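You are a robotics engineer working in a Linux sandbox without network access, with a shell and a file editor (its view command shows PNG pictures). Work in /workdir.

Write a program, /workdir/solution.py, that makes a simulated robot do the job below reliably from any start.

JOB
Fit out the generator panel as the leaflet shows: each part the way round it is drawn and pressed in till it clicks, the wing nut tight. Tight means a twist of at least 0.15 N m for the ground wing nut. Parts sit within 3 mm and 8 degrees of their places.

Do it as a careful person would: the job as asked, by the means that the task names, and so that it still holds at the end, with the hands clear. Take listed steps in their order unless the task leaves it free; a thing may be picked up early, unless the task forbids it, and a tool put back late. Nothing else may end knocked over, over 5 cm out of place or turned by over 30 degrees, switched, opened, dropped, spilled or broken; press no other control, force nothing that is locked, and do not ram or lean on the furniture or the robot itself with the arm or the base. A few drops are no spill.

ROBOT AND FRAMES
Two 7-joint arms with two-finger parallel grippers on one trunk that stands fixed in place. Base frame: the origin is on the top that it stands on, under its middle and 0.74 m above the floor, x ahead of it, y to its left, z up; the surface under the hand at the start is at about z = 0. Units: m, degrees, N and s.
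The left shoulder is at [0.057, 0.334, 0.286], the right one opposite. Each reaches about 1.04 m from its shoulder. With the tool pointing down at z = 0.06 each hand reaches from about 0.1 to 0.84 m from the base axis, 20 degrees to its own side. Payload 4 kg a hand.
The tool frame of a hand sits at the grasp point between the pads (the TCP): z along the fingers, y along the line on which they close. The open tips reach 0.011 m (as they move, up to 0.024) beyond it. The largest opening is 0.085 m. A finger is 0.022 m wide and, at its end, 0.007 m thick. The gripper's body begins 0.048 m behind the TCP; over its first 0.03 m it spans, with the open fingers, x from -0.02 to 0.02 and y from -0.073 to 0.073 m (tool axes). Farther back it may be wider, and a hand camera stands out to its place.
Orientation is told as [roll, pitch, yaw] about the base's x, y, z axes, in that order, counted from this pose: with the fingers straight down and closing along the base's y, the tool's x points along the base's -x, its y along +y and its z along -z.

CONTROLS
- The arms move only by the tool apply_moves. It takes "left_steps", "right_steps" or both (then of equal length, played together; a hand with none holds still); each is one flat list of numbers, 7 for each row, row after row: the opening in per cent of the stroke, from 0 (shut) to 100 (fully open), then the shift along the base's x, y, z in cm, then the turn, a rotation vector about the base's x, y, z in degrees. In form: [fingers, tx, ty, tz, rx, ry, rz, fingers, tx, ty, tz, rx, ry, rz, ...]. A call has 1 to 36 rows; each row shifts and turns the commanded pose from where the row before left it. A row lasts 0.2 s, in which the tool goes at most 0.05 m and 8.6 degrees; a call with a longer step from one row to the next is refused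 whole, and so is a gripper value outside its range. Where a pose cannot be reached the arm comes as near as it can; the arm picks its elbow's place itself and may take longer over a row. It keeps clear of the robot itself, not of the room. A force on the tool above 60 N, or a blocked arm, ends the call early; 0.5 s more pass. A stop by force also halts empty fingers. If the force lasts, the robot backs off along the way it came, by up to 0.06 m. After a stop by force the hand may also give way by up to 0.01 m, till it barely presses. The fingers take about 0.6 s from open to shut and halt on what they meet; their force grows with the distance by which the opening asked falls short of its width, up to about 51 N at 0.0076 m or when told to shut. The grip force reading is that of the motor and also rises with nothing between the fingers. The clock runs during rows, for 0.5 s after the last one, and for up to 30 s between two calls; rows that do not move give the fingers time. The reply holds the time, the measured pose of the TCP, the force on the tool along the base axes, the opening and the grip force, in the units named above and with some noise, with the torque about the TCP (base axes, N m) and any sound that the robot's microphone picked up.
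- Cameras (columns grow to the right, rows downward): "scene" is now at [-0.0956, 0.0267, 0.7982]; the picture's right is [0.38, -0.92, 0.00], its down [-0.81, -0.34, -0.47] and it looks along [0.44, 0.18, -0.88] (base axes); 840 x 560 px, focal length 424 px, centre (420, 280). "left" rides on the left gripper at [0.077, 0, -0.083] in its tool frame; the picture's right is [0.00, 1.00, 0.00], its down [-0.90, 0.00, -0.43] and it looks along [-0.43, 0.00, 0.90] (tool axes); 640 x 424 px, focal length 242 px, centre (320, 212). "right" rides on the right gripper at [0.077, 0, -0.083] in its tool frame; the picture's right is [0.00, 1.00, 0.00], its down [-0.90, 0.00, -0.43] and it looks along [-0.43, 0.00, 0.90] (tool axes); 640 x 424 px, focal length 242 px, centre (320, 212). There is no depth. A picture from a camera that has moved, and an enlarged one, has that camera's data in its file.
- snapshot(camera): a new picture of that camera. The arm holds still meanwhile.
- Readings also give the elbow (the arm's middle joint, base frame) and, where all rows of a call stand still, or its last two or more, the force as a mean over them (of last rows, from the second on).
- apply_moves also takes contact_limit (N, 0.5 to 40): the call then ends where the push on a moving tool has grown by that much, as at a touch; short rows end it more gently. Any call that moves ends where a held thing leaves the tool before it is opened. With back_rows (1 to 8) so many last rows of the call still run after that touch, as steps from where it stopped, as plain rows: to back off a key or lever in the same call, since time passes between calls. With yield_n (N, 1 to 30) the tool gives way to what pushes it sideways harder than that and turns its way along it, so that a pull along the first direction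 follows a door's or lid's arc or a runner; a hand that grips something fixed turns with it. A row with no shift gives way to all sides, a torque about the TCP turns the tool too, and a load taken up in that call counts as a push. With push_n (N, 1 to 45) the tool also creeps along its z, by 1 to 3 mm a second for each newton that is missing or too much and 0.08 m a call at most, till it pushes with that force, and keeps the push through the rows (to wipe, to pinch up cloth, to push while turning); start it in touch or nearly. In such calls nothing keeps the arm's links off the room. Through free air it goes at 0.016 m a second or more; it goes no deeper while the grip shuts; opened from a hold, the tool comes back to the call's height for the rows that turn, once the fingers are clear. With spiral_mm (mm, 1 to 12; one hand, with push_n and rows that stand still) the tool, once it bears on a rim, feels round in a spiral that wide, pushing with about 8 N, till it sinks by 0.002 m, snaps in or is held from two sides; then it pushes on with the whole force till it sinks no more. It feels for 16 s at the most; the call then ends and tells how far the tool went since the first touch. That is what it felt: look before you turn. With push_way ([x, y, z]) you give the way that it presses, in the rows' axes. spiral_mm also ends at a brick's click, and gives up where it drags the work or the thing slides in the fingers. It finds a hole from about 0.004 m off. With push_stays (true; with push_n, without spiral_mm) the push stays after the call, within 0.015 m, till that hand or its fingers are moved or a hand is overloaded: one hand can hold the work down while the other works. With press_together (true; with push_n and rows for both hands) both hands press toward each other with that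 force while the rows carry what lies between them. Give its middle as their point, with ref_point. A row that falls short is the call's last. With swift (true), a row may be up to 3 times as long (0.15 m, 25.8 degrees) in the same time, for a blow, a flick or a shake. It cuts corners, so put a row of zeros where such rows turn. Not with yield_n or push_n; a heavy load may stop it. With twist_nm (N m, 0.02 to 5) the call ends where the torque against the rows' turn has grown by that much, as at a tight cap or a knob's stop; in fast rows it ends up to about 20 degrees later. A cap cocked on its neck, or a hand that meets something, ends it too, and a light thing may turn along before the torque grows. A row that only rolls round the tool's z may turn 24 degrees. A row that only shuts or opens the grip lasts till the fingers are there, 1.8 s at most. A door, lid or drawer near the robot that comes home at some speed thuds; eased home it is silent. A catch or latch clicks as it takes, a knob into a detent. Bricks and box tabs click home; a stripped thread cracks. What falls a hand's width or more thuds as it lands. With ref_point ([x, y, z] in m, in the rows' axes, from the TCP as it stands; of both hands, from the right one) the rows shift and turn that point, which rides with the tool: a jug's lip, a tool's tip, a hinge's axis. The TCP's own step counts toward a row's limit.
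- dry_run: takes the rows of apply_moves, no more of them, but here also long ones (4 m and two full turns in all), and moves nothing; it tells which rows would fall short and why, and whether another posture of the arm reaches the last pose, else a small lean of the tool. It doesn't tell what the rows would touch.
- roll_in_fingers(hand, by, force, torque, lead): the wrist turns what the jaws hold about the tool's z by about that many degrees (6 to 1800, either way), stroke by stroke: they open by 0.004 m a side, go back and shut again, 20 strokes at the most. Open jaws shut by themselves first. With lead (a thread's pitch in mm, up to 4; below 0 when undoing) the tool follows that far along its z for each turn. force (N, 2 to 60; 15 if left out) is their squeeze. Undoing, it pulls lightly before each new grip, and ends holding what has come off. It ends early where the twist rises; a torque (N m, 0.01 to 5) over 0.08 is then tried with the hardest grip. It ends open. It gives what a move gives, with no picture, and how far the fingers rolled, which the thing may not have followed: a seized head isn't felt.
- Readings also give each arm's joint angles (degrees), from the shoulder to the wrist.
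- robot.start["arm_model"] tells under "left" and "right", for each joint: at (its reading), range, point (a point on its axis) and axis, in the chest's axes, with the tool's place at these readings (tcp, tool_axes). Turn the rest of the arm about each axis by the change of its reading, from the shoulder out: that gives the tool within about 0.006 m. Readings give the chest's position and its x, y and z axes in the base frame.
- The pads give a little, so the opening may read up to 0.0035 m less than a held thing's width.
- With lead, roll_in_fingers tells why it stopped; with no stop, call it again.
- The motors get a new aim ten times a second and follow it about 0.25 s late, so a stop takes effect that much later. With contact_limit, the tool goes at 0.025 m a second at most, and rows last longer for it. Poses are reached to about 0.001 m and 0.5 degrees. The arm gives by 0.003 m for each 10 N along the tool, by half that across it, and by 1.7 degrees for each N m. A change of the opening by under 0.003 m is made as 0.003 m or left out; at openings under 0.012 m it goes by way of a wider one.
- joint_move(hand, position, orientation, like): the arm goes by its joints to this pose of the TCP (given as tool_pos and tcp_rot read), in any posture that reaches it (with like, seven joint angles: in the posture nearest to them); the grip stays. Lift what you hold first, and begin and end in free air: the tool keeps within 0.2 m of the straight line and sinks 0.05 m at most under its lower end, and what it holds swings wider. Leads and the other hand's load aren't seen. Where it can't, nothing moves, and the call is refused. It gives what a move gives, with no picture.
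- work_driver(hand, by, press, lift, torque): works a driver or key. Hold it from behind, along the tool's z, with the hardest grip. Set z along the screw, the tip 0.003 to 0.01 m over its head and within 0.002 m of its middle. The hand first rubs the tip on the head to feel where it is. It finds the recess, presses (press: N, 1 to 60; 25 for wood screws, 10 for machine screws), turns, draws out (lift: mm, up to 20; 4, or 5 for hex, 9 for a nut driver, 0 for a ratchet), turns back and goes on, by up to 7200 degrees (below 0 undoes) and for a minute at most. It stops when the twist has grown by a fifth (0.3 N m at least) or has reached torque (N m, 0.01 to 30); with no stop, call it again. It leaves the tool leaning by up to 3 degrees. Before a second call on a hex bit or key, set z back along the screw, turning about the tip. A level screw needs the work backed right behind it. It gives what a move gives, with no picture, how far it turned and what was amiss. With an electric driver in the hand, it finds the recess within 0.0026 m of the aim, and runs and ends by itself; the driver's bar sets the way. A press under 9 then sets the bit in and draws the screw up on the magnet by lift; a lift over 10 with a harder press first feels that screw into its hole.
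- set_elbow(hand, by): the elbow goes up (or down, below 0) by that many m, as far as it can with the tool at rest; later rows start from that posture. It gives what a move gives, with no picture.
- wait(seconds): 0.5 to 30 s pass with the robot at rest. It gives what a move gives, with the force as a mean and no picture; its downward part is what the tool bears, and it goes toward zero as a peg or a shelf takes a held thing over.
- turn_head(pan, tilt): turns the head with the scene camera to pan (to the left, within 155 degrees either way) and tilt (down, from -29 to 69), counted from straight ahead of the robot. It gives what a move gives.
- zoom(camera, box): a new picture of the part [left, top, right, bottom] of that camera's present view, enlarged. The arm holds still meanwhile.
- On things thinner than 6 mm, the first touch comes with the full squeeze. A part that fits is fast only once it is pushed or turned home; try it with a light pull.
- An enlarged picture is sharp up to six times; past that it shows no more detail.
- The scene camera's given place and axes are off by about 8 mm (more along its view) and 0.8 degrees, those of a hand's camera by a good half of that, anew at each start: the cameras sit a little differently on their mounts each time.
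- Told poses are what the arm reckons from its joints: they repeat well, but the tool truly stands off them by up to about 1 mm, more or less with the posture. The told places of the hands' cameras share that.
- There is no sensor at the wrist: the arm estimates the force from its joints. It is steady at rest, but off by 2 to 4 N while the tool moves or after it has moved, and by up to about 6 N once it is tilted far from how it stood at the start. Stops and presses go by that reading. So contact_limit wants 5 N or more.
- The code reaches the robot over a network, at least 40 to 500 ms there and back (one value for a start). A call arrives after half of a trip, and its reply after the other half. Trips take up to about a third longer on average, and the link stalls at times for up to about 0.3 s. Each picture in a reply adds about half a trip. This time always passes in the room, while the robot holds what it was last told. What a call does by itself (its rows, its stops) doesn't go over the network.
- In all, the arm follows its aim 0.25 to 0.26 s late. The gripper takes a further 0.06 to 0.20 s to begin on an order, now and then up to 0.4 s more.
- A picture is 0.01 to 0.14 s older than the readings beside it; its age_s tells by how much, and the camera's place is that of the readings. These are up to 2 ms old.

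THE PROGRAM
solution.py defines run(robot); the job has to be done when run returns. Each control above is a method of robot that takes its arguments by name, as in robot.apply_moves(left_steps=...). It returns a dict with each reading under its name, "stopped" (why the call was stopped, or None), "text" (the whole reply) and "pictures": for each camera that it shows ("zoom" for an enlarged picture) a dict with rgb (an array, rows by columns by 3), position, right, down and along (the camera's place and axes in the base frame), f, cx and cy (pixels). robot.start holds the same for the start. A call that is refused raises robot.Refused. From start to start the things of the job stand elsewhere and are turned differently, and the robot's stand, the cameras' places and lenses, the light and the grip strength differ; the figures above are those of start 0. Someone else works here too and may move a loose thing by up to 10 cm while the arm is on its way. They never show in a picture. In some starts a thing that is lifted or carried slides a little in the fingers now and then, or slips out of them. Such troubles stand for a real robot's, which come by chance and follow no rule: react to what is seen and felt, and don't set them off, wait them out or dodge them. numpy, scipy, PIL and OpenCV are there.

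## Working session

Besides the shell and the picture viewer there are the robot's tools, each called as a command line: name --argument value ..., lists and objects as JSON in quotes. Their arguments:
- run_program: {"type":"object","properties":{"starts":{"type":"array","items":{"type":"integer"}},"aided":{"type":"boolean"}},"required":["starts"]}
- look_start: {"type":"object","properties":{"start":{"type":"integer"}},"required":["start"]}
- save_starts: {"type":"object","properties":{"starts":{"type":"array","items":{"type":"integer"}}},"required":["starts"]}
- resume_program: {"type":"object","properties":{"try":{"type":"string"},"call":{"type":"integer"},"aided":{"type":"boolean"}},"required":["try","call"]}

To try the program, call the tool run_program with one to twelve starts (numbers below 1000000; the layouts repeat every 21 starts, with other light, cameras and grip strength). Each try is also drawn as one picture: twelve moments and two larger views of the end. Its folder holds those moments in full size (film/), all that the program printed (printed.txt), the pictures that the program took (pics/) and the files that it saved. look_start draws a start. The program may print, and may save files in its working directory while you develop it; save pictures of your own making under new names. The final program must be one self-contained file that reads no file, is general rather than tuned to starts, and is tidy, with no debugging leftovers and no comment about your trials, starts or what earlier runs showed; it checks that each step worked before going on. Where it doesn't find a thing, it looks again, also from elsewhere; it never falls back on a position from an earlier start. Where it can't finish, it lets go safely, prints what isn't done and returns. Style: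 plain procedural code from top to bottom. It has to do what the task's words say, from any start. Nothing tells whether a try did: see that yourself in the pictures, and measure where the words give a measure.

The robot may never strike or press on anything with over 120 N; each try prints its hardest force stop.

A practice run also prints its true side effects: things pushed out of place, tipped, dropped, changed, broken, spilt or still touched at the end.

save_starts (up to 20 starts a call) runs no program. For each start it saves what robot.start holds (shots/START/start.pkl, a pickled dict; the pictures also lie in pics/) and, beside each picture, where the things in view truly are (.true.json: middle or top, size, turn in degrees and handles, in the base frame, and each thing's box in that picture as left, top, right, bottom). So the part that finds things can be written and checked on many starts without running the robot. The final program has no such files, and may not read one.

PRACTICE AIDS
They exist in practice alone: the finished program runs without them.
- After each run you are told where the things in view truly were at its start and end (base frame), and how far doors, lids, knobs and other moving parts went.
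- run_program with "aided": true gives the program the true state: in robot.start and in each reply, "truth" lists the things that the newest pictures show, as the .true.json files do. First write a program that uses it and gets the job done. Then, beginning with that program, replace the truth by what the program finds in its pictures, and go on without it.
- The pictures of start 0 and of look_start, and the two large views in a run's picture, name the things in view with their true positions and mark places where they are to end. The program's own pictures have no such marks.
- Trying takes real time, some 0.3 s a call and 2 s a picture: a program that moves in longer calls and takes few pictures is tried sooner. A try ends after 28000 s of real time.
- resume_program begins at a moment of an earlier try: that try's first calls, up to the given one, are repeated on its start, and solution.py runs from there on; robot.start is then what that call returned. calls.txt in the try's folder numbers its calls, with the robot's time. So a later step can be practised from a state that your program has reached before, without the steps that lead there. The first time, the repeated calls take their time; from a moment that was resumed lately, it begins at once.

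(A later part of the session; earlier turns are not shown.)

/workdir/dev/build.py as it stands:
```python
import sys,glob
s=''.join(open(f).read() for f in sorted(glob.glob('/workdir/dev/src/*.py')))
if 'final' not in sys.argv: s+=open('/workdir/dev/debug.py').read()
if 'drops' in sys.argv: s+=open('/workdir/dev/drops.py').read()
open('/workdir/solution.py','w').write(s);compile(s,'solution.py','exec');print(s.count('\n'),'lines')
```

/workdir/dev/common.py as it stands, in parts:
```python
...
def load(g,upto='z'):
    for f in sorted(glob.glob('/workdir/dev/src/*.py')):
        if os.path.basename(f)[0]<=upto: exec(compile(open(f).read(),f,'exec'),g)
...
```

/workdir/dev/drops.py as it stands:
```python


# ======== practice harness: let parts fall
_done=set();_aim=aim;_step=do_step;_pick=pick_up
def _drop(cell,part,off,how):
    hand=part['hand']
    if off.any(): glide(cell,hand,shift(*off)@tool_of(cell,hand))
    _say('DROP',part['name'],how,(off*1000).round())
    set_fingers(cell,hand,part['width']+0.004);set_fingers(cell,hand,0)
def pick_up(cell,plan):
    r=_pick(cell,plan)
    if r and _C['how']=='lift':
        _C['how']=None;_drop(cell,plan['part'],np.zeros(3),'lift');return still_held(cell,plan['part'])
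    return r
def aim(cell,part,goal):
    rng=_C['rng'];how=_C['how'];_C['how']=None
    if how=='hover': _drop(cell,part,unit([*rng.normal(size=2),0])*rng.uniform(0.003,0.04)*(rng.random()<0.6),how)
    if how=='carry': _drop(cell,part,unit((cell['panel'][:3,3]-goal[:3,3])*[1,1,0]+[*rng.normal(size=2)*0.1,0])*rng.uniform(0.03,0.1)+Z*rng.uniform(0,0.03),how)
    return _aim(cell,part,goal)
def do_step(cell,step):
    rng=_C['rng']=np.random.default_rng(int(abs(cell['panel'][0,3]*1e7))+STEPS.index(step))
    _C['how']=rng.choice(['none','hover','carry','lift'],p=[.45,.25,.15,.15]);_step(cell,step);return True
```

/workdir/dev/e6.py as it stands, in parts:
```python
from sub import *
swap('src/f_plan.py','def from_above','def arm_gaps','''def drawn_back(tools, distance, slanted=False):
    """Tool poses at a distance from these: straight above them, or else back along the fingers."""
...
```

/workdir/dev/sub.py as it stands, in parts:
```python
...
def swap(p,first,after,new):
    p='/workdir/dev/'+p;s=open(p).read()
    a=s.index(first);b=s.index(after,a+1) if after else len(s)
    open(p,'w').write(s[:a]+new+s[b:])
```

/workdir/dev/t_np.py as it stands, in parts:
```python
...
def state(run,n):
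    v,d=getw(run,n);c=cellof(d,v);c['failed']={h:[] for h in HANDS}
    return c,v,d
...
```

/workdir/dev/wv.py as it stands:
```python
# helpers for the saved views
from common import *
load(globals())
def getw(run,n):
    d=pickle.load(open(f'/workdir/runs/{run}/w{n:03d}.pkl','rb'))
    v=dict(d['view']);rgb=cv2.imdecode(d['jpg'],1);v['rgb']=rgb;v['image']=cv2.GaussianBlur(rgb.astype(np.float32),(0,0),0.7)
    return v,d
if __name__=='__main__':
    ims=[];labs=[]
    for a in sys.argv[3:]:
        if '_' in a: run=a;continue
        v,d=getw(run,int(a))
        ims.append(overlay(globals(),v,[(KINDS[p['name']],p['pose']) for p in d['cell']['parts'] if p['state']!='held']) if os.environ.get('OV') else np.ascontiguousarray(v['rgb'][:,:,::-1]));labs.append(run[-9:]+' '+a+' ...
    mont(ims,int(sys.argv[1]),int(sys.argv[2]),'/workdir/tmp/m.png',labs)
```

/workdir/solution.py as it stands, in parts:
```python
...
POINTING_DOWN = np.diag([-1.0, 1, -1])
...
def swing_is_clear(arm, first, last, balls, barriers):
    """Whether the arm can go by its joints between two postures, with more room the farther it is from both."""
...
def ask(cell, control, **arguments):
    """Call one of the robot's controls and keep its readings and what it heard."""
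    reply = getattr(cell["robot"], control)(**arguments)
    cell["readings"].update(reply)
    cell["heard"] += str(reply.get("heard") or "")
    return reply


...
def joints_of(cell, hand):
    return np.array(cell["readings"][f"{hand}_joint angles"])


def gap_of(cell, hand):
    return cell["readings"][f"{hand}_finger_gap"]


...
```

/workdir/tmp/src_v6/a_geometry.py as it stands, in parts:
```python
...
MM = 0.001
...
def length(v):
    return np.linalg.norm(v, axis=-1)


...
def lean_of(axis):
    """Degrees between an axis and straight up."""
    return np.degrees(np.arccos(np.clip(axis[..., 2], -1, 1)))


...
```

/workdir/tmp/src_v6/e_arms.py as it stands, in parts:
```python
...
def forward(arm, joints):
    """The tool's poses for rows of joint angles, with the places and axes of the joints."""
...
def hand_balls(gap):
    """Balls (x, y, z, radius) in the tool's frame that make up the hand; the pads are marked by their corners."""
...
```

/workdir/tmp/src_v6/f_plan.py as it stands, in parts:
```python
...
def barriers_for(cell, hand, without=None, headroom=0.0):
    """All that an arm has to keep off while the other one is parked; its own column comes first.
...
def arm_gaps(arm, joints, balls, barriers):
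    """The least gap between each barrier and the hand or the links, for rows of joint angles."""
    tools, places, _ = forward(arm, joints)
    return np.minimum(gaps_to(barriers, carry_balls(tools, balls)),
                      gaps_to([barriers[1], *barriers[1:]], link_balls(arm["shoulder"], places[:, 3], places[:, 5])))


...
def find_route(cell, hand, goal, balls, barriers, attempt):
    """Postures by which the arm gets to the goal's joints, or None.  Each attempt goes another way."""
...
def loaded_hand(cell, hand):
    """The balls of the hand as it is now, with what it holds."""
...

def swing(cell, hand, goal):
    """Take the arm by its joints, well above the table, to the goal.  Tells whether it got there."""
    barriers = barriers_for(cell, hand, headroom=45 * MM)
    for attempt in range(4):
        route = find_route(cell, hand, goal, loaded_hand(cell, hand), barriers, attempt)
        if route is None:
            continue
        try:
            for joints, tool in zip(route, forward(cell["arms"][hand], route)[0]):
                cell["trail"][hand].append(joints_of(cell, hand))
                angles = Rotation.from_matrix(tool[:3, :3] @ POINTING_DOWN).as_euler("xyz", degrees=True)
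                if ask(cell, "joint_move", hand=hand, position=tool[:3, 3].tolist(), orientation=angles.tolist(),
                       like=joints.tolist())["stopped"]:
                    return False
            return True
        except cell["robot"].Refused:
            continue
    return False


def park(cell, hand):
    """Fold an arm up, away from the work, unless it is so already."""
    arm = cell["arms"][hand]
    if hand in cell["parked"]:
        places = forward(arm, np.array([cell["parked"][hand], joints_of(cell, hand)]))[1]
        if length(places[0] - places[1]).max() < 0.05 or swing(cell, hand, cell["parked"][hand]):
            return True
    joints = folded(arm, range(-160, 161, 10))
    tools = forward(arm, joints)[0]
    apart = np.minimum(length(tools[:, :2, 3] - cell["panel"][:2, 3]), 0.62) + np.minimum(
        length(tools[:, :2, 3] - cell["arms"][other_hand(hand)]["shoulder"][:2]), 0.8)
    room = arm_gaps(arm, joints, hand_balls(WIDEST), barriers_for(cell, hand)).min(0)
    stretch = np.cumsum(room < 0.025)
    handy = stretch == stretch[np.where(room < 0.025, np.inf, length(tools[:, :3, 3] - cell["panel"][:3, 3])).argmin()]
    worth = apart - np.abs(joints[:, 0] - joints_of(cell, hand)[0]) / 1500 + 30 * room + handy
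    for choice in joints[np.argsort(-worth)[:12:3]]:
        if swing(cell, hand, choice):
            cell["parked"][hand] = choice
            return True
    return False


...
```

```bash
cd /workdir/dev; cat > t_legs.py <<'EOF'
from t_np import *
cell,v,d=state('026_start57',68)
out,left=pickle.load(open('/workdir/runs/027_start57/legs.pkl','rb'))
arm=cell['arms']['right'];B=barriers_for(cell,'right',headroom=45*MM);balls=hand_balls(0.034)
rows=[]
for a,j,ok,b,back in out:
    J=np.linspace(a,j,60);T,P,_=forward(arm,J);tr=T[:,:3,3]
    g=arm_gaps(arm,J,balls,B)
    dev=length(tr-np.linspace(tr[0],tr[-1],len(tr))).max()
    rows.append((ok,'ok' if ok else 'REF','col %.0f (at %d, start %.0f) arm %s mastwall %.0f rest %.0f'%(g[1].min()*1000,g[1].argmin(),g[1,0]*1000,(g[6:10].min(1)*1000).round(),g[10].min()*1000,g[11:].min()*1000),'dev %.2f sink %.3f'%(dev,tr[[0,-1],2].min()-tr[:,2].min()),j.round(),np.abs(b-j).max().round() if ok else ''))
for r in sorted(rows,key=lambda r:r[0])[:50]: print(*r[1:])
EOF
python3 t_legs.py
```

```text
REF col 32 (at 1, start 33) arm [40. 40. 40. 40.] mastwall 40 rest 40 dev 0.14 sink 0.000 [ 51.  24.  -7.  96.  19.  41. -11.] 
REF col 34 (at 0, start 34) arm [40. 40. 40. 40.] mastwall 40 rest 40 dev 0.11 sink 0.000 [ 15.  17. -31. 108.  29.  18. -39.] 
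REF col 31 (at 2, start 33) arm [40. 40. 40. 40.] mastwall 40 rest 40 dev 0.09 sink 0.000 [ 55.  31. -12.  95.  33.  27. -34.] 
REF col 30 (at 2, start 33) arm [40. 40. 40. 40.] mastwall 40 rest 40 dev 0.11 sink 0.000 [ 65.  28.  -9.  98.  29.  42. -16.] 
REF col 32 (at 1, start 33) arm [40. 40. 40. 40.] mastwall 40 rest 40 dev 0.11 sink 0.000 [ 54.  32.  -7.  98.  31.  33. -25.] 
REF col 32 (at 2, start 34) arm [40. 40. 40. 40.] mastwall 40 rest 40 dev 0.08 sink 0.000 [ 74.  36.  18.  95.  23.  12. -64.] 
REF col 31 (at 1, start 32) arm [40. 40. 40. 40.] mastwall 40 rest 36 dev 0.15 sink 0.000 [ 34.  32. -17.  83.  17.  42. -34.] 
REF col 30 (at 2, start 32) arm [37. 40. 40. 40.] mastwall 40 rest 40 dev 0.09 sink 0.000 [ 64.  20.  11.  94.  36.   9. -25.] 
REF col 33 (at 0, start 33) arm [40. 40. 40. 40.] mastwall 40 rest 40 dev 0.16 sink 0.000 [69. 26. 19. 90. 29. 50. 36.] 
REF col 33 (at 1, start 33) arm [40. 40. 40. 40.] mastwall 40 rest 40 dev 0.15 sink 0.000 [75. 36. 26. 76. 31. 46. 15.] 
REF col 29 (at 3, start 33) arm [29. 40. 40. 40.] mastwall 40 rest 40 dev 0.07 sink 0.000 [88. 33. 15. 99. 36. 19. -2.] 
REF col 32 (at 1, start 33) arm [40. 40. 40. 40.] mastwall 40 rest 40 dev 0.11 sink 0.000 [ 71.  22.  28.  87.  46.  17. -13.] 
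REF col 33 (at 0, start 33) arm [40. 40. 40. 40.] mastwall 40 rest 19 dev 0.10 sink 0.001 [ 75.  29.  14. 111.  41.  39. -27.] 
REF col 33 (at 0, start 33) arm [40. 40. 40. 40.] mastwall 40 rest 25 dev 0.15 sink 0.000 [71. 40. 15. 84. 27. 53.  5.] 
REF col 33 (at 0, start 33) arm [40. 40. 40. 40.] mastwall 40 rest 40 dev 0.13 sink 0.000 [ 63.  24.  18.  85.  52.  34. -49.] 
ok col 33 (at 29, start 33) arm [28. 40. 40. 40.] mastwall 40 rest 40 dev 0.00 sink 0.000 [ 76.  38.  15. 111.  91. -43. -49.] 3.0
ok col 31 (at 26, start 32) arm [27. 40. 40. 40.] mastwall 40 rest 40 dev 0.00 sink 0.000 [ 76.  34.  15. 110.  97. -43. -56.] 4.0
ok col 27 (at 30, start 34) arm [23. 40. 40. 40.] mastwall 40 rest 40 dev 0.01 sink 0.000 [ 77.  27.  16. 106. 110. -45. -72.] 1.0
ok col 13 (at 28, start 33) arm [ 6. 40. 40. 40.] mastwall 40 rest 40 dev 0.02 sink 0.000 [ 78.  20.  17.  98. 124. -52. -90.] 0.0
ok col 32 (at 31, start 33) arm [27. 40. 40. 40.] mastwall 40 rest 40 dev 0.00 sink 0.000 [ 76.  34.  15. 110.  97. -43. -56.] 4.0
ok col 27 (at 29, start 33) arm [23. 40. 40. 40.] mastwall 40 rest 40 dev 0.01 sink 0.000 [ 77.  27.  16. 106. 110. -45. -72.] 1.0
ok col 30 (at 9, start 33) arm [39. 40. 40. 40.] mastwall 40 rest 40 dev 0.01 sink 0.000 [ 59.  32.  -2. 113.  70. -32. -60.] 1.0
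ok col 34 (at 8, start 34) arm [40. 40. 40. 40.] mastwall 40 rest 40 dev 0.00 sink 0.000 [ 73.  41.  13. 111.  85. -41. -42.] 3.0
ok col 28 (at 2, start 33) arm [36. 40. 40. 40.] mastwall 40 rest 40 dev 0.09 sink 0.000 [ 37.  32. -11.  81.  28. -16. -27.] 1.0
ok col 32 (at 2, start 34) arm [40. 40. 40. 40.] mastwall 40 rest 40 dev 0.02 sink 0.000 [ 65.  39.  11. 100.  66. -22. -35.] 2.0
ok col 34 (at 1, start 34) arm [40. 40. 40. 40.] mastwall 40 rest 26 dev 0.05 sink 0.002 [ 82.  36.  15. 106.  56.  16. -39.] 0.0
ok col 34 (at 1, start 34) arm [40. 40. 40. 40.] mastwall 40 rest 35 dev 0.05 sink 0.000 [ 70.  35.  10. 101.  54.  15. -37.] 1.0
ok col 34 (at 0, start 34) arm [40. 40. 40. 40.] mastwall 40 rest 40 dev 0.01 sink 0.000 [ 64.  35.  20. 113.  99. -49. -36.] 3.0
ok col 32 (at 1, start 32) arm [40. 40. 40. 40.] mastwall 40 rest 40 dev 0.08 sink 0.000 [ 51.  29.  19.  88.  65. -14. -27.] 3.0
ok col 32 (at 1, start 33) arm [40. 40. 40. 40.] mastwall 40 rest 40 dev 0.05 sink 0.000 [ 64.  38.  20.  92.  45.  -9. -34.] 1.0
ok col 21 (at 10, start 33) arm [27. 40. 40. 40.] mastwall 40 rest 40 dev 0.03 sink 0.000 [ 58.  28. -10.  96.  59. -13. -41.] 3.0
ok col 29 (at 8, start 33) arm [33. 40. 40. 40.] mastwall 40 rest 40 dev 0.01 sink 0.000 [ 73.  34.   4. 111.  64. -14. -39.] 3.0
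ok col 33 (at 0, start 33) arm [40. 40. 40. 40.] mastwall 40 rest 31 dev 0.00 sink 0.000 [ 69.  41.   9. 113.  78. -35. -42.] 0.0
ok col 31 (at 4, start 33) arm [40. 40. 40. 40.] mastwall 40 rest 32 dev 0.02 sink 0.000 [ 68.  41.   3. 103.  63.  -9. -40.] 4.0
ok col 28 (at 5, start 33) arm [29. 40. 40. 40.] mastwall 40 rest 40 dev 0.02 sink 0.000 [ 74.  27.   8. 106.  68. -14. -44.] 3.0
ok col 21 (at 13, start 33) arm [20. 40. 40. 40.] mastwall 40 rest 40 dev 0.02 sink 0.000 [ 71.  31.   6.  97.  73. -20. -35.] 2.0
ok col 31 (at 27, start 33) arm [26. 40. 40. 40.] mastwall 40 rest 40 dev 0.00 sink 0.000 [ 76.  34.  15. 110.  97. -43. -56.] 4.0
ok col 27 (at 30, start 34) arm [23. 40. 40. 40.] mastwall 40 rest 40 dev 0.01 sink 0.000 [ 77.  27.  16. 106. 110. -45. -72.] 2.0
ok col 33 (at 0, start 33) arm [40. 40. 40. 40.] mastwall 40 rest 28 dev 0.02 sink 0.000 [ 70.  39.  18. 109.  62. -18. -47.] 1.0
ok col 26 (at 59, start 34) arm [32. 40. 40. 40.] mastwall 40 rest 40 dev 0.00 sink 0.000 [ 74.  40.  14. 110.  85. -42. -45.] 4.0
ok col 33 (at 0, start 33) arm [40. 40. 40. 40.] mastwall 40 rest 40 dev 0.10 sink 0.000 [  6.   9.   9. 115.  80. -54. -80.] 0.0
ok col 33 (at 2, start 33) arm [40. 40. 40. 40.] mastwall 40 rest 28 dev 0.01 sink 0.000 [ 67.  42.   8. 104.  70. -20. -38.] 4.0
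ok col 33 (at 2, start 33) arm [40. 40. 40. 40.] mastwall 40 rest 24 dev 0.02 sink 0.000 [ 59.  43.   5. 103.  67. -19. -43.] 4.0
ok col 34 (at 0, start 34) arm [40. 40. 40. 40.] mastwall 40 rest 40 dev 0.03 sink 0.000 [ 57.  35.  29.  97.  85. -48. -38.] 3.0
ok col 28 (at 23, start 32) arm [39. 40. 40. 40.] mastwall 40 rest 40 dev 0.00 sink 0.000 [ 74.  42.  14. 108.  84. -42. -44.] 4.0
ok col 29 (at 16, start 34) arm [36. 40. 40. 40.] mastwall 40 rest 40 dev 0.00 sink 0.000 [ 70.  38.   9. 111.  76. -37. -37.] 1.0
ok col 33 (at 2, start 33) arm [40. 40. 40. 40.] mastwall 40 rest 40 dev 0.01 sink 0.000 [ 65.  40.  13. 101.  75. -27. -40.] 1.0
ok col 33 (at 0, start 33) arm [40. 40. 40. 40.] mastwall 40 rest 37 dev 0.00 sink 0.000 [ 65.  36.  15. 120.  82. -39. -35.] 1.0
ok col 33 (at 1, start 33) arm [40. 40. 40. 40.] mastwall 40 rest 26 dev 0.02 sink 0.000 [ 61.  41.   6. 103.  66. -13. -37.] 4.0
ok col 33 (at 0, start 33) arm [40. 40. 40. 40.] mastwall 40 rest 40 dev 0.03 sink 0.000 [ 54.  12.  20. 119.  83. -29. -55.] 1.0
```

```bash
cd /workdir/dev; cat > t_legs.py <<'EOF'
from t_np import *
from scipy.spatial.transform import Slerp
cell,v,d=state('026_start57',68)
out,left=pickle.load(open('/workdir/runs/027_start57/legs.pkl','rb'))
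arm=cell['arms']['right'];B=barriers_for(cell,'right',headroom=45*MM);balls=hand_balls(0.034)
rows=[]
for a,j,ok,b,back in out:
    J=np.linspace(a,j,60);T,P,_=forward(arm,J);tr=T[:,:3,3]
    R=Rotation.from_matrix(T[:,:3,:3]);S=Slerp([0,1],R[[0,-1]])(np.linspace(0,1,60))
    dev=length(tr-np.linspace(tr[0],tr[-1],len(tr))).max()
    rows.append((ok,'ok ' if ok else 'REF','dev %.2f odev %.0f turn %.0f lean %s dist %.2f maxdq %.0f'%(dev,np.degrees((R*S.inv()).magnitude()).max(),np.degrees((R[-1]*R[0].inv()).magnitude()),lean_of(-T[[0,15,30,45,59],:3,2]).round(),length(tr[-1]-tr[0]),np.abs(j-a).max()),(tr[-1]*1000).round(),j.round(),np.abs(b-j).max().round() if ok else '',back))
for r in sorted(rows,key=lambda r:r[0]):
    if float(r[2].split()[1])>0.035: print(*r[1:])
EOF
python3 t_legs.py
```

```text
REF dev 0.14 odev 20 turn 70 lean [43. 44. 43. 36. 23.] dist 0.34 maxdq 81 [407. 102. 233.] [ 51.  24.  -7.  96.  19.  41. -11.]  None
REF dev 0.11 odev 10 turn 91 lean [43. 48. 49. 47. 41.] dist 0.46 maxdq 59 [497.  36. 287.] [ 15.  17. -31. 108.  29.  18. -39.]  None
REF dev 0.09 odev 12 turn 67 lean [43. 44. 44. 40. 32.] dist 0.28 maxdq 68 [382. 205. 203.] [ 55.  31. -12.  95.  33.  27. -34.]  None
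REF dev 0.11 odev 16 turn 59 lean [43. 42. 40. 33. 22.] dist 0.21 maxdq 82 [300. 156. 188.] [ 65.  28.  -9.  98.  29.  42. -16.]  None
REF dev 0.11 odev 14 turn 71 lean [43. 42. 40. 34. 24.] dist 0.31 maxdq 74 [408. 129. 160.] [ 54.  32.  -7.  98.  31.  33. -25.]  None
REF dev 0.08 odev 9 turn 95 lean [43. 44. 46. 46. 41.] dist 0.32 maxdq 63 [436. 237. 192.] [ 74.  36.  18.  95.  23.  12. -64.]  None
REF dev 0.15 odev 20 turn 96 lean [43. 46. 45. 37. 25.] dist 0.44 maxdq 82 [520. 103. 242.] [ 34.  32. -17.  83.  17.  42. -34.]  None
REF dev 0.09 odev 10 turn 67 lean [43. 49. 56. 60. 60.] dist 0.48 maxdq 54 [491. 218. 403.] [ 64.  20.  11.  94.  36.   9. -25.]  None
REF dev 0.16 odev 28 turn 69 lean [43. 43. 46. 44. 35.] dist 0.46 maxdq 95 [497.  34. 273.] [69. 26. 19. 90. 29. 50. 36.]  None
REF dev 0.15 odev 23 turn 75 lean [43. 44. 50. 52. 46.] dist 0.48 maxdq 91 [546. 146. 305.] [75. 36. 26. 76. 31. 46. 15.]  None
REF dev 0.07 odev 12 turn 48 lean [43. 43. 43. 42. 38.] dist 0.19 maxdq 64 [296. 253. 184.] [88. 33. 15. 99. 36. 19. -2.]  None
REF dev 0.11 odev 12 turn 76 lean [43. 47. 55. 63. 65.] dist 0.59 maxdq 62 [589. 152. 456.] [ 71.  22.  28.  87.  46.  17. -13.]  None
REF dev 0.10 odev 12 turn 79 lean [43. 37. 35. 33. 32.] dist 0.36 maxdq 80 [393.   2. 155.] [ 75.  29.  14. 111.  41.  39. -27.]  None
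REF dev 0.15 odev 23 turn 75 lean [43. 40. 40. 38. 31.] dist 0.37 maxdq 93 [458.  88. 169.] [71. 40. 15. 84. 27. 53.  5.]  None
REF dev 0.13 odev 10 turn 98 lean [43. 44. 51. 57. 59.] dist 0.61 maxdq 74 [618.  72. 416.] [ 63.  24.  18.  85.  52.  34. -49.]  None
ok  dev 0.09 odev 5 turn 78 lean [43. 55. 66. 76. 83.] dist 0.61 maxdq 58 [599. 280. 483.] [ 37.  32. -11.  81.  28. -16. -27.] 1.0 True
ok  dev 0.05 odev 4 turn 56 lean [43. 39. 37. 37. 37.] dist 0.23 maxdq 56 [353. 196. 139.] [ 82.  36.  15. 106.  56.  16. -39.] 0.0 True
ok  dev 0.05 odev 5 turn 59 lean [43. 41. 40. 40. 39.] dist 0.30 maxdq 55 [422. 198. 165.] [ 70.  35.  10. 101.  54.  15. -37.] 1.0 True
ok  dev 0.08 odev 3 turn 65 lean [43. 47. 54. 61. 69.] dist 0.60 maxdq 26 [640. 182. 408.] [ 51.  29.  19.  88.  65. -14. -27.] 3.0 True
ok  dev 0.05 odev 4 turn 62 lean [43. 46. 50. 54. 58.] dist 0.44 maxdq 42 [542. 260. 257.] [ 64.  38.  20.  92.  45.  -9. -34.] 1.0 True
ok  dev 0.10 odev 6 turn 88 lean [43. 52. 60. 69. 76.] dist 0.66 maxdq 66 [ 575. -103.  448.] [  6.   9.   9. 115.  80. -54. -80.] 0.0 True
ok  dev 0.04 odev 1 turn 47 lean [43. 47. 52. 56. 61.] dist 0.41 maxdq 29 [471. 110. 284.] [ 43.  23.  18. 117.  72. -44. -38.] 3.0 True
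ok  dev 0.04 odev 6 turn 66 lean [43. 48. 55. 62. 68.] dist 0.42 maxdq 58 [390. 400. 378.] [ 62.  34.   0.  82.  68. -12.  15.] 1.0 True
ok  dev 0.06 odev 4 turn 69 lean [43. 54. 66. 79. 90.] dist 0.53 maxdq 39 [222. 240. 613.] [ 58.   2.   3. 105.  69. -42.  -3.] 2.0 True
```

```bash
cd /workdir/dev; cat > t_legs.py <<'EOF'
from t_np import *
from scipy.spatial.transform import Slerp
cell,v,d=state('026_start57',68)
out,left=pickle.load(open('/workdir/runs/027_start57/legs.pkl','rb'))
arm=cell['arms']['right'];B=barriers_for(cell,'right',headroom=45*MM);balls=hand_balls(0.034)
rows=[]
for a,j,ok,b,back in out:
    J=np.linspace(a,j,60);T,P,_=forward(arm,J);tr=T[:,:3,3]
    R=Rotation.from_matrix(T[:,:3,:3]);S=Slerp([0,1],R[[0,-1]])(np.linspace(0,1,60))
    dev=length(tr-np.linspace(tr[0],tr[-1],len(tr))).max()
    u=T[:,2,:3];ang=lambda p,q:np.degrees(np.arccos(np.clip(p@q,-1,1)))
    a0=ang(u,u[0]);a1=ang(u,u[-1]);us=S.as_matrix()[:,2,:]
    z=T[:,:3,2]
    seg=tr[-1]-tr[0];t=np.clip((tr-tr[0])@seg/(seg@seg),0,1);sd=length(tr-tr[0]-t[:,None]*seg).max()
    rows.append((ok,'ok ' if ok else 'REF','dev %.2f segdev %.2f odev %.0f tilt0 max %.0f end %.0f tilt1 max %.0f minboth %.0f sum-excess %.0f updev %.0f zdev %.0f'%(dev,sd,np.degrees((R*S.inv()).magnitude()).max(),a0.max(),a0[-1],a1.max(),np.minimum(a0,a1).max(),(a0+a1).max()-a0[-1],np.degrees(np.arccos(np.clip((u*us).sum(1),-1,1))).max(),np.degrees(np.arccos(np.clip((z*S.as_matrix()[:,:,2]).sum(1),-1,1))).max()),j.round()))
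for r in sorted(rows,key=lambda r:r[0]):
    if float(r[2].split()[1])>0.035: print(*r[1:])
EOF
python3 t_legs.py
```

```text
REF dev 0.14 segdev 0.12 odev 20 tilt0 max 24 end 24 tilt1 max 24 minboth 19 sum-excess 15 updev 19 zdev 20 [ 51.  24.  -7.  96.  19.  41. -11.]
REF dev 0.11 segdev 0.11 odev 10 tilt0 max 10 end 10 tilt1 max 15 minboth 6 sum-excess 11 updev 9 zdev 10 [ 15.  17. -31. 108.  29.  18. -39.]
REF dev 0.09 segdev 0.07 odev 12 tilt0 max 12 end 12 tilt1 max 13 minboth 10 sum-excess 11 updev 12 zdev 12 [ 55.  31. -12.  95.  33.  27. -34.]
REF dev 0.11 segdev 0.10 odev 16 tilt0 max 31 end 31 tilt1 max 31 minboth 20 sum-excess 8 updev 16 zdev 16 [ 65.  28.  -9.  98.  29.  42. -16.]
REF dev 0.11 segdev 0.09 odev 14 tilt0 max 25 end 25 tilt1 max 25 minboth 16 sum-excess 7 updev 14 zdev 14 [ 54.  32.  -7.  98.  31.  33. -25.]
REF dev 0.08 segdev 0.06 odev 9 tilt0 max 13 end 13 tilt1 max 17 minboth 7 sum-excess 7 updev 9 zdev 8 [ 74.  36.  18.  95.  23.  12. -64.]
REF dev 0.15 segdev 0.12 odev 20 tilt0 max 20 end 20 tilt1 max 27 minboth 10 sum-excess 16 updev 18 zdev 19 [ 34.  32. -17.  83.  17.  42. -34.]
REF dev 0.09 segdev 0.08 odev 10 tilt0 max 24 end 22 tilt1 max 22 minboth 12 sum-excess 7 updev 10 zdev 8 [ 64.  20.  11.  94.  36.   9. -25.]
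REF dev 0.16 segdev 0.15 odev 28 tilt0 max 63 end 63 tilt1 max 63 minboth 37 sum-excess 14 updev 28 zdev 28 [69. 26. 19. 90. 29. 50. 36.]
REF dev 0.15 segdev 0.12 odev 23 tilt0 max 58 end 58 tilt1 max 58 minboth 30 sum-excess 7 updev 23 zdev 22 [75. 36. 26. 76. 31. 46. 15.]
REF dev 0.07 segdev 0.05 odev 12 tilt0 max 39 end 39 tilt1 max 39 minboth 21 sum-excess 4 updev 12 zdev 11 [88. 33. 15. 99. 36. 19. -2.]
REF dev 0.11 segdev 0.11 odev 12 tilt0 max 45 end 45 tilt1 max 45 minboth 22 sum-excess 1 updev 12 zdev 10 [ 71.  22.  28.  87.  46.  17. -13.]
REF dev 0.10 segdev 0.10 odev 12 tilt0 max 47 end 47 tilt1 max 47 minboth 23 sum-excess 1 updev 12 zdev 11 [ 75.  29.  14. 111.  41.  39. -27.]
REF dev 0.15 segdev 0.13 odev 23 tilt0 max 55 end 55 tilt1 max 55 minboth 31 sum-excess 8 updev 23 zdev 23 [71. 40. 15. 84. 27. 53.  5.]
REF dev 0.13 segdev 0.13 odev 10 tilt0 max 27 end 25 tilt1 max 25 minboth 15 sum-excess 8 updev 10 zdev 7 [ 63.  24.  18.  85.  52.  34. -49.]
ok  dev 0.09 segdev 0.09 odev 5 tilt0 max 40 end 40 tilt1 max 40 minboth 22 sum-excess 5 updev 4 zdev 4 [ 37.  32. -11.  81.  28. -16. -27.]
ok  dev 0.05 segdev 0.04 odev 4 tilt0 max 32 end 32 tilt1 max 32 minboth 16 sum-excess 0 updev 4 zdev 3 [ 82.  36.  15. 106.  56.  16. -39.]
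ok  dev 0.05 segdev 0.05 odev 5 tilt0 max 27 end 27 tilt1 max 27 minboth 13 sum-excess 0 updev 5 zdev 5 [ 70.  35.  10. 101.  54.  15. -37.]
ok  dev 0.08 segdev 0.08 odev 3 tilt0 max 43 end 43 tilt1 max 43 minboth 21 sum-excess 1 updev 3 zdev 3 [ 51.  29.  19.  88.  65. -14. -27.]
ok  dev 0.05 segdev 0.05 odev 4 tilt0 max 21 end 21 tilt1 max 21 minboth 11 sum-excess 2 updev 4 zdev 3 [ 64.  38.  20.  92.  45.  -9. -34.]
ok  dev 0.10 segdev 0.10 odev 6 tilt0 max 39 end 39 tilt1 max 39 minboth 19 sum-excess 0 updev 5 zdev 3 [  6.   9.   9. 115.  80. -54. -80.]
ok  dev 0.04 segdev 0.04 odev 1 tilt0 max 19 end 19 tilt1 max 19 minboth 10 sum-excess 0 updev 1 zdev 1 [ 43.  23.  18. 117.  72. -44. -38.]
ok  dev 0.04 segdev 0.04 odev 6 tilt0 max 66 end 66 tilt1 max 66 minboth 33 sum-excess 1 updev 5 zdev 6 [ 62.  34.   0.  82.  68. -12.  15.]
ok  dev 0.06 segdev 0.06 odev 4 tilt0 max 69 end 69 tilt1 max 69 minboth 35 sum-excess 0 updev 4 zdev 4 [ 58.   2.   3. 105.  69. -42.  -3.]
```

```bash
cd /workdir/dev; python3 build.py final; cat >> ../solution.py <<'EOF'

def run(robot):
    import pickle
    cell = pickle.load(open('/workdir/runs/026_start57/w068.pkl','rb'))['cell']
    cell['robot']=robot; cell['readings'].update(robot.start)
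    hand='right'; arm=cell['arms'][hand]; print(joints_of(cell,hand), joints_of(cell,'left'))
    barriers=barriers_for(cell,hand,headroom=45*MM); balls=hand_balls(0.034); out=[]
    def go(j):
        tool=forward(arm,j[None])[0][0]
        angles = Rotation.from_matrix(tool[:3, :3] @ POINTING_DOWN).as_euler("xyz", degrees=True)
        try:
            r=ask(cell,"joint_move", hand=hand, position=tool[:3, 3].tolist(), orientation=angles.tolist(), like=j.tolist()); return True
        except robot.Refused as e: return False
    rng=np.random.default_rng(1)
    while len(out)<90:
        a=joints_of(cell,hand)
        j=np.array([30,25,0,90,0,20,0])+rng.uniform(-1,1,7)*[40,20,30,25,90,70,90]
        if abs(j[5])<10 or arm_gaps(arm,j[None],balls,barriers).min()<0.035 or not swing_is_clear(arm,a,j,balls,barriers): continue
        ok=go(j); out.append((a,j,ok,joints_of(cell,hand),gap_of(cell,hand)))
    pickle.dump((out,joints_of(cell,'left')),open('legs.pkl','wb'))
    print([int(o[2]) for o in out], gap_of(cell,hand))
EOF
```

```text
2083 lines
```

resume_program --try "026_start57" --call 366

```text
start 57: the program ran to its end; ended at 1101 s after 90 calls; force stops 0; side effects: gp breaker0 is still touched; picture: runs/028_start57/film.png
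truly, at the start (base frame, m): ground collar middle [0.108, 0.078, 0.005], turned 19.0 degrees; square outlet middle [0.539, 0.524, 0.017], turned -174.0 degrees; square outlet middle [0.438, 0.466, 0.017], turned 152.0 degrees; reset breaker middle [0.141, 0.331, 0.011], turned 120.0 degrees; reset breaker middle [0.105, -0.078, 0.011], turned 174.0 degrees; round outlet middle [0.138, 0.16, 0.019], turned -62.0 degrees; accessory port middle [0.194, -0.08, 0.017], turned 135.0 degrees; engine switch middle [0.324, 0.582, 0.014], turned 106.0 degrees; volt meter middle [0.418, 0.374, 0.018], turned -140.0 degrees; hour meter middle [0.354, 0.645, 0.016], turned -121.0 degrees; green pilot light middle [0.26, 0.59, 0.013], turned 154.0 degrees; dust cap middle [0.414, 0.031, 0.009], turned 23.0 degrees; ground wing nut middle [0.286, -0.006, 0.009], turned -116.0 degrees; generator panel leaflet middle [0.591, 0.216, 0.133], turned -93.0 degrees
truly, at the end (base frame, m): square outlet middle [0.259, 0.455, 0.037], turned -90.0 degrees; square outlet middle [0.259, 0.39, 0.037], turned -90.0 degrees; reset breaker middle [0.499, -0.121, 0.45], turned 105.0 degrees; reset breaker middle [0.259, 0.335, 0.042], turned -90.0 degrees; round outlet middle [0.138, 0.16, 0.019], turned -62.0 degrees; accessory port middle [0.194, -0.08, 0.017], turned 135.0 degrees; engine switch middle [0.331, 0.46, 0.042], turned -90.0 degrees; volt meter middle [0.331, 0.395, 0.036], turned -90.0 degrees; hour meter middle [0.331, 0.32, 0.038], turned -90.0 degrees; green pilot light middle [0.331, 0.258, 0.042], turned 63.0 degrees; orange pilot light middle [0.331, 0.211, 0.042], turned 78.0 degrees; dust cap middle [0.414, 0.031, 0.009], turned 23.0 degrees; ground wing nut middle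 [0.331, 0.145, 0.063], turned -72.0 degrees
[ 32.2  29.1 -21.3 109.9  -0.6  43.3 -47.3] [-119.9   -1.2   39.6   81.     0.7  100.1   -0.2]
[1, 1, 1, 1, 1, 1, 1, 1, 0, 1, 0, 1, 1, 0, 1, 0, 0, 1, 1, 1, 1, 1, 1, 1, 1, 1, 0, 0, 1, 1, 1, 1, 1, 1, 0, 1, 1, 1, 1, 1, 1, 1, 1, 0, 0, 1, 1, 0, 0, 1, 1, 1, 1, 0, 1, 1, 1, 1, 1, 1, 1, 1, 1, 1, 1, 0, 0, 0, 1, 1, 1, 1, 1, 1, 1, 1, 1, 1, 0, 0, 0, 1, 1, 1, 1, 1, 1, 1, 1, 1] 0.0341
```

resume_program --try "026_start57" --call 356

```text
start 57: the program ran to its end; ended at 1157 s after 90 calls; force stops 0; side effects: none; picture: runs/029_start57/film.png
truly, at the start (base frame, m): ground collar middle [0.108, 0.078, 0.005], turned 19.0 degrees; square outlet middle [0.539, 0.524, 0.017], turned -174.0 degrees; square outlet middle [0.438, 0.466, 0.017], turned 152.0 degrees; reset breaker middle [0.141, 0.331, 0.011], turned 120.0 degrees; reset breaker middle [0.105, -0.078, 0.011], turned 174.0 degrees; round outlet middle [0.138, 0.16, 0.019], turned -62.0 degrees; accessory port middle [0.194, -0.08, 0.017], turned 135.0 degrees; engine switch middle [0.324, 0.582, 0.014], turned 106.0 degrees; volt meter middle [0.418, 0.374, 0.018], turned -140.0 degrees; hour meter middle [0.354, 0.645, 0.016], turned -121.0 degrees; green pilot light middle [0.26, 0.59, 0.013], turned 154.0 degrees; dust cap middle [0.414, 0.031, 0.009], turned 23.0 degrees; ground wing nut middle [0.286, -0.006, 0.009], turned -116.0 degrees; generator panel leaflet middle [0.591, 0.216, 0.133], turned -93.0 degrees
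truly, at the end (base frame, m): square outlet middle [0.259, 0.455, 0.037], turned -90.0 degrees; square outlet middle [0.259, 0.39, 0.037], turned -90.0 degrees; reset breaker middle [0.118, 0.253, 0.011], turned 120.0 degrees; reset breaker middle [0.259, 0.335, 0.042], turned -90.0 degrees; round outlet middle [0.138, 0.16, 0.019], turned -62.0 degrees; accessory port middle [0.194, -0.08, 0.017], turned 135.0 degrees; engine switch middle [0.331, 0.46, 0.042], turned -90.0 degrees; volt meter middle [0.331, 0.395, 0.036], turned -90.0 degrees; hour meter middle [0.331, 0.32, 0.038], turned -90.0 degrees; green pilot light middle [0.331, 0.258, 0.042], turned 63.0 degrees; orange pilot light middle [0.331, 0.211, 0.042], turned 78.0 degrees; dust cap middle [0.414, 0.031, 0.009], turned 23.0 degrees; ground wing nut middle [0.331, 0.145, 0.063], turned -72.0 degrees; terminal box middle [0.67, -0.335, 0.025], turned -78.0 degrees
[ 78.9  35.1   8.7  81.9   4.9  33.2 -68.7] [-119.9   -1.2   39.5   81.     0.7  100.1   -0.2]
[1, 1, 1, 1, 1, 1, 1, 1, 1, 1, 1, 1, 1, 1, 1, 1, 1, 1, 1, 1, 1, 1, 1, 1, 1, 1, 1, 1, 1, 1, 1, 1, 1, 1, 1, 1, 1, 1, 1, 1, 1, 1, 1, 1, 1, 1, 1, 1, 0, 1, 1, 1, 1, 1, 1, 1, 1, 1, 1, 1, 1, 1, 1, 1, 1, 1, 1, 1, 1, 1, 1, 1, 1, 1, 1, 1, 0, 1, 1, 1, 1, 1, 1, 1, 1, 1, 1, 1, 1, 1] 0.0432
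```

```bash
cd /workdir/dev; python3 build.py; cat > t_legs.py <<'EOF'
from t_np import *
from scipy.spatial.transform import Slerp
cell,v,d=state('026_start57',68)
arm=cell['arms']['right'];B=barriers_for(cell,'right',headroom=45*MM);balls=hand_balls(0.034)
for run in sys.argv[1:]:
  out,left=pickle.load(open(f'/workdir/runs/{run}_start57/legs.pkl','rb'))
  rows=[]
  for a,j,ok,b,back in out:
    J=np.linspace(a,j,60);T,P,_=forward(arm,J);tr=T[:,:3,3]
    R=Rotation.from_matrix(T[:,:3,:3]);S=Slerp([0,1],R[[0,-1]])(np.linspace(0,1,60))
    dev=length(tr-np.linspace(tr[0],tr[-1],len(tr))).max()
    u=T[:,2,:3];ang=lambda p,q:np.degrees(np.arccos(np.clip(p@q,-1,1)))
    a0=ang(u,u[0]);a1=ang(u,u[-1]);us=S.as_matrix()[:,2,:]
    z=T[:,:3,2];ln=lean_of(-z)
    od=np.degrees((R*S.inv()).magnitude()).max()
    rows.append((od,'ok ' if ok else 'REF','dev %.2f odev %.0f tilt0 max %.0f end %.0f tilt1 max %.0f sumex %.0f updev %.0f lean %s'%(dev,od,a0.max(),a0[-1],a1.max(),(a0+a1).max()-a0[-1],np.degrees(np.arccos(np.clip((u*us).sum(1),-1,1))).max(),ln[[0,20,40,59]].round()),a[4:6].round(),j[4:6].round(),np.abs(b-j).max().round() if ok else ''))
  print(run)
  for r in sorted(rows,key=lambda r:r[0]):
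    if r[1]=='REF' or (r[0]>9 and run=='028'): print(*r[1:])
EOF
python3 t_legs.py 028 029
```

```text
2158 lines
028
REF dev 0.11 odev 2 tilt0 max 100 end 100 tilt1 max 100 sumex 3 updev 1 lean [ 91. 111. 116. 103.] [ 38. -28.] [-69. -49.] 
REF dev 0.09 odev 2 tilt0 max 59 end 59 tilt1 max 59 sumex 1 updev 2 lean [77. 74. 77. 86.] [-84.  62.] [-86. -41.] 
REF dev 0.09 odev 4 tilt0 max 82 end 82 tilt1 max 82 sumex 2 updev 3 lean [44. 49. 68. 91.] [54. 75.] [ 55. -17.] 
REF dev 0.04 odev 6 tilt0 max 69 end 69 tilt1 max 69 sumex 0 updev 4 lean [42. 53. 67. 78.] [51. 24.] [ 69. -38.] 
REF dev 0.08 odev 10 tilt0 max 51 end 51 tilt1 max 51 sumex 14 updev 8 lean [23.  8. 29. 48.] [14. 85.] [-58.  38.] 
ok  dev 0.09 odev 10 tilt0 max 45 end 45 tilt1 max 45 sumex 0 updev 6 lean [143. 126. 110.  99.] [-12. -44.] [-82. -18.] 2.0
ok  dev 0.03 odev 10 tilt0 max 87 end 87 tilt1 max 87 sumex 4 updev 4 lean [62. 49. 39. 37.] [66. 71.] [22. 31.] 1.0
ok  dev 0.04 odev 10 tilt0 max 53 end 53 tilt1 max 53 sumex 0 updev 9 lean [37. 32. 36. 49.] [22. 31.] [-51.  47.] 1.0
ok  dev 0.07 odev 10 tilt0 max 35 end 35 tilt1 max 35 sumex 8 updev 8 lean [113. 123. 123. 109.] [ 59. -26.] [-55. -37.] 5.0
ok  dev 0.08 odev 10 tilt0 max 34 end 34 tilt1 max 34 sumex 10 updev 8 lean [47. 39. 25. 25.] [-66.  20.] [-8. 89.] 1.0
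ok  dev 0.09 odev 10 tilt0 max 87 end 87 tilt1 max 87 sumex 0 updev 6 lean [24. 17. 43. 66.] [-14.  88.] [-62.  30.] 6.0
ok  dev 0.04 odev 11 tilt0 max 18 end 17 tilt1 max 17 sumex 14 updev 10 lean [36. 23. 25. 35.] [43. 32.] [-47.  27.] 0.0
ok  dev 0.04 odev 11 tilt0 max 15 end 15 tilt1 max 15 sumex 7 updev 11 lean [38. 28. 27. 33.] [-24.  51.] [40. 46.] 3.0
ok  dev 0.06 odev 11 tilt0 max 104 end 104 tilt1 max 104 sumex 7 updev 7 lean [71. 48. 33. 36.] [-56.  34.] [43. 32.] 0.0
ok  dev 0.06 odev 11 tilt0 max 41 end 41 tilt1 max 41 sumex 2 updev 7 lean [18. 12. 25. 38.] [17. 77.] [-32.  37.] 1.0
ok  dev 0.11 odev 11 tilt0 max 87 end 87 tilt1 max 87 sumex 1 updev 9 lean [ 67.  91. 118. 143.] [-62. -23.] [-11. -43.] 1.0
ok  dev 0.09 odev 11 tilt0 max 105 end 105 tilt1 max 105 sumex 23 updev 8 lean [70. 46. 31. 35.] [-79.  28.] [46. 31.] 1.0
REF dev 0.09 odev 12 tilt0 max 57 end 57 tilt1 max 57 sumex 0 updev 11 lean [44. 52. 62. 69.] [54. 75.] [ 78. -27.] 
ok  dev 0.04 odev 12 tilt0 max 44 end 44 tilt1 max 44 sumex 8 updev 11 lean [21. 19. 21. 24.] [36. 58.] [-15.  88.] 1.0
ok  dev 0.10 odev 12 tilt0 max 62 end 62 tilt1 max 62 sumex 6 updev 12 lean [47. 25.  6. 26.] [54. 65.] [-18.  67.] 2.0
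ok  dev 0.07 odev 12 tilt0 max 58 end 58 tilt1 max 58 sumex 2 updev 8 lean [35. 29. 34. 56.] [-46.  27.] [49. 46.] 1.0
REF dev 0.11 odev 13 tilt0 max 138 end 138 tilt1 max 138 sumex 2 updev 10 lean [ 58.  74. 101. 130.] [-65.  22.] [  4. -35.] 
REF dev 0.07 odev 13 tilt0 max 147 end 147 tilt1 max 147 sumex 0 updev 8 lean [ 74.  84.  94. 105.] [-21.  31.] [-23. -31.] 
ok  dev 0.11 odev 13 tilt0 max 84 end 84 tilt1 max 84 sumex 11 updev 9 lean [26.  9. 39. 65.] [-17.  67.] [87. 60.] 1.0
ok  dev 0.10 odev 13 tilt0 max 66 end 66 tilt1 max 66 sumex 5 updev 12 lean [75. 52. 41. 50.] [-15.  13.] [-47.  85.] 1.0
REF dev 0.07 odev 14 tilt0 max 99 end 99 tilt1 max 99 sumex 1 updev 7 lean [42. 60. 80. 97.] [51. 24.] [ 64. -29.] 
ok  dev 0.08 odev 14 tilt0 max 103 end 103 tilt1 max 103 sumex 9 updev 11 lean [74. 55. 40. 34.] [-21.  31.] [44. 45.] 1.0
ok  dev 0.10 odev 14 tilt0 max 99 end 99 tilt1 max 99 sumex 2 updev 7 lean [23. 28. 56. 79.] [14. 85.] [-81.  66.] 1.0
REF dev 0.15 odev 15 tilt0 max 84 end 83 tilt1 max 83 sumex 24 updev 14 lean [91. 58. 21. 19.] [ 38. -28.] [ 5. 73.] 
ok  dev 0.05 odev 15 tilt0 max 87 end 87 tilt1 max 87 sumex 11 updev 10 lean [32. 41. 52. 64.] [-24.  19.] [25. 38.] 1.0
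REF dev 0.11 odev 15 tilt0 max 149 end 149 tilt1 max 149 sumex 3 updev 10 lean [91. 83. 72. 70.] [ 38. -28.] [-46.  35.] 
ok  dev 0.07 odev 15 tilt0 max 60 end 60 tilt1 max 60 sumex 1 updev 15 lean [22. 17. 31. 53.] [40. 56.] [-39.  54.] 4.0
ok  dev 0.12 odev 15 tilt0 max 100 end 100 tilt1 max 100 sumex 3 updev 13 lean [77. 47. 18. 23.] [-84.  62.] [14. 85.] 0.0
ok  dev 0.08 odev 17 tilt0 max 151 end 151 tilt1 max 151 sumex 0 updev 12 lean [91. 97. 96. 95.] [ 38. -28.] [-76. -10.] 2.0
REF dev 0.13 odev 17 tilt0 max 103 end 103 tilt1 max 103 sumex 1 updev 16 lean [ 58.  67.  90. 112.] [-65.  22.] [  5. -49.] 
ok  dev 0.11 odev 17 tilt0 max 93 end 93 tilt1 max 93 sumex 0 updev 14 lean [31. 24. 44. 73.] [26. 35.] [-86.  66.] 2.0
ok  dev 0.15 odev 17 tilt0 max 93 end 93 tilt1 max 93 sumex 4 updev 12 lean [30. 10. 31. 62.] [-32.  53.] [67. 72.] 2.0
ok  dev 0.14 odev 19 tilt0 max 113 end 113 tilt1 max 113 sumex 0 updev 8 lean [109. 103.  83.  75.] [-55. -38.] [52. 29.] 4.0
ok  dev 0.07 odev 24 tilt0 max 46 end 34 tilt1 max 36 sumex 40 updev 22 lean [44. 16.  9. 30.] [54. 75.] [-33.  53.] 3.0
ok  dev 0.13 odev 24 tilt0 max 75 end 75 tilt1 max 75 sumex 5 updev 15 lean [ 38.  54.  83. 111.] [-31.  37.] [ 18. -19.] 5.0
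REF dev 0.16 odev 25 tilt0 max 74 end 74 tilt1 max 74 sumex 3 updev 10 lean [100.  90.  63.  56.] [-81. -17.] [54. 42.] 
ok  dev 0.13 odev 26 tilt0 max 96 end 96 tilt1 max 96 sumex 3 updev 16 lean [111.  84.  58.  38.] [ 15. -18.] [-24.  51.] 2.0
REF dev 0.08 odev 32 tilt0 max 109 end 109 tilt1 max 109 sumex 25 updev 30 lean [27. 37. 59. 82.] [ 7. 74.] [84. 89.] 
ok  dev 0.08 odev 177 tilt0 max 62 end 58 tilt1 max 58 sumex 32 updev 51 lean [49. 25. 12. 22.] [-51.  48.] [41. 56.] 1.0
REF dev 0.06 odev 177 tilt0 max 165 end 117 tilt1 max 171 sumex 124 updev 167 lean [100. 105.  98.  84.] [-81. -17.] [ 73. -11.] 
REF dev 0.12 odev 178 tilt0 max 148 end 126 tilt1 max 154 sumex 90 updev 143 lean [58. 66. 86. 94.] [-65.  22.] [ 69. -19.] 
REF dev 0.11 odev 178 tilt0 max 75 end 75 tilt1 max 87 sumex 55 updev 78 lean [37. 23. 33. 62.] [36. 25.] [-69.  78.] 
REF dev 0.07 odev 178 tilt0 max 98 end 77 tilt1 max 89 sumex 82 updev 111 lean [60. 51. 40. 36.] [-74.  31.] [ 2. 58.] 
ok  dev 0.07 odev 178 tilt0 max 51 end 51 tilt1 max 56 sumex 30 updev 56 lean [15.  9. 32. 54.] [26. 63.] [-48.  68.] 1.0
ok  dev 0.02 odev 178 tilt0 max 37 end 35 tilt1 max 35 sumex 20 updev 37 lean [21. 18. 17. 15.] [ 3. 55.] [25. 63.] 2.0
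ok  dev 0.13 odev 179 tilt0 max 68 end 68 tilt1 max 69 sumex 21 updev 58 lean [42. 33. 16. 29.] [81. 27.] [-26.  68.] 0.0
REF dev 0.09 odev 180 tilt0 max 54 end 46 tilt1 max 62 sumex 59 updev 69 lean [37. 19. 20. 45.] [36. 25.] [-50.  84.] 
029
REF dev 0.04 odev 5 tilt0 max 132 end 132 tilt1 max 132 sumex 3 updev 3 lean [ 94.  99. 106. 112.] [ 68. -18.] [  5. -49.] 
REF dev 0.07 odev 13 tilt0 max 147 end 147 tilt1 max 147 sumex 0 updev 8 lean [ 74.  84.  94. 105.] [-21.  31.] [-23. -31.] 
```

```bash
cd /workdir/dev; python3 - <<'EOF'
from sub import *
swap('src/f_plan.py','def swing(cell','def park(','''def swing_leg(cell, hand, joints, halvings):
    """Take the arm by its joints straight to a posture, by halves if the robot refuses the whole way.

    Tells whether nothing stopped it."""
    tool = forward(cell["arms"][hand], joints[None])[0][0]
    angles = Rotation.from_matrix(tool[:3, :3] @ POINTING_DOWN).as_euler("xyz", degrees=True)
    try:
        return not ask(cell, "joint_move", hand=hand, position=tool[:3, 3].tolist(), orientation=angles.tolist(),
                       like=joints.tolist())["stopped"]
    except cell["robot"].Refused:
        if halvings == 0:
            raise
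    return all(swing_leg(cell, hand, stop, halvings - 1) for stop in ((joints_of(cell, hand) + joints) / 2, joints))


def swing(cell, hand, goal):
    """Take the arm by its joints, well above the table, to the goal.  Tells whether it got there."""
    barriers = barriers_for(cell, hand, headroom=45 * MM)
    for attempt in range(4):
        route = find_route(cell, hand, goal, loaded_hand(cell, hand), barriers, attempt)
        if route is None:
            continue
        try:
            for joints in route:
                cell["trail"][hand].append(joints_of(cell, hand))
                if not swing_leg(cell, hand, joints, 2):
                    return False
            return True
        except cell["robot"].Refused:
            continue
    return False


''')
EOF
python3 build.py final; cat >> ../solution.py <<'EOF'

def run(robot):
    import pickle
    cell = pickle.load(open('/workdir/runs/026_start57/w068.pkl','rb'))['cell']
    cell['robot']=robot; cell['readings'].update(robot.start)
    hand='right'; home=joints_of(cell,hand); res=[]
    def go(j):
        try: return swing_leg(cell,hand,j,2)
        except robot.Refused: return 'REF'
    for a,j,ok,b,back in pickle.load(open('/workdir/runs/027_start57/legs.pkl','rb'))[0]:
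        if not ok:
            r=go(j); d=np.abs(joints_of(cell,hand)-j).max().round(); res.append((r,d,go(home)))
    print(res)
EOF
```

```text
2096 lines
```

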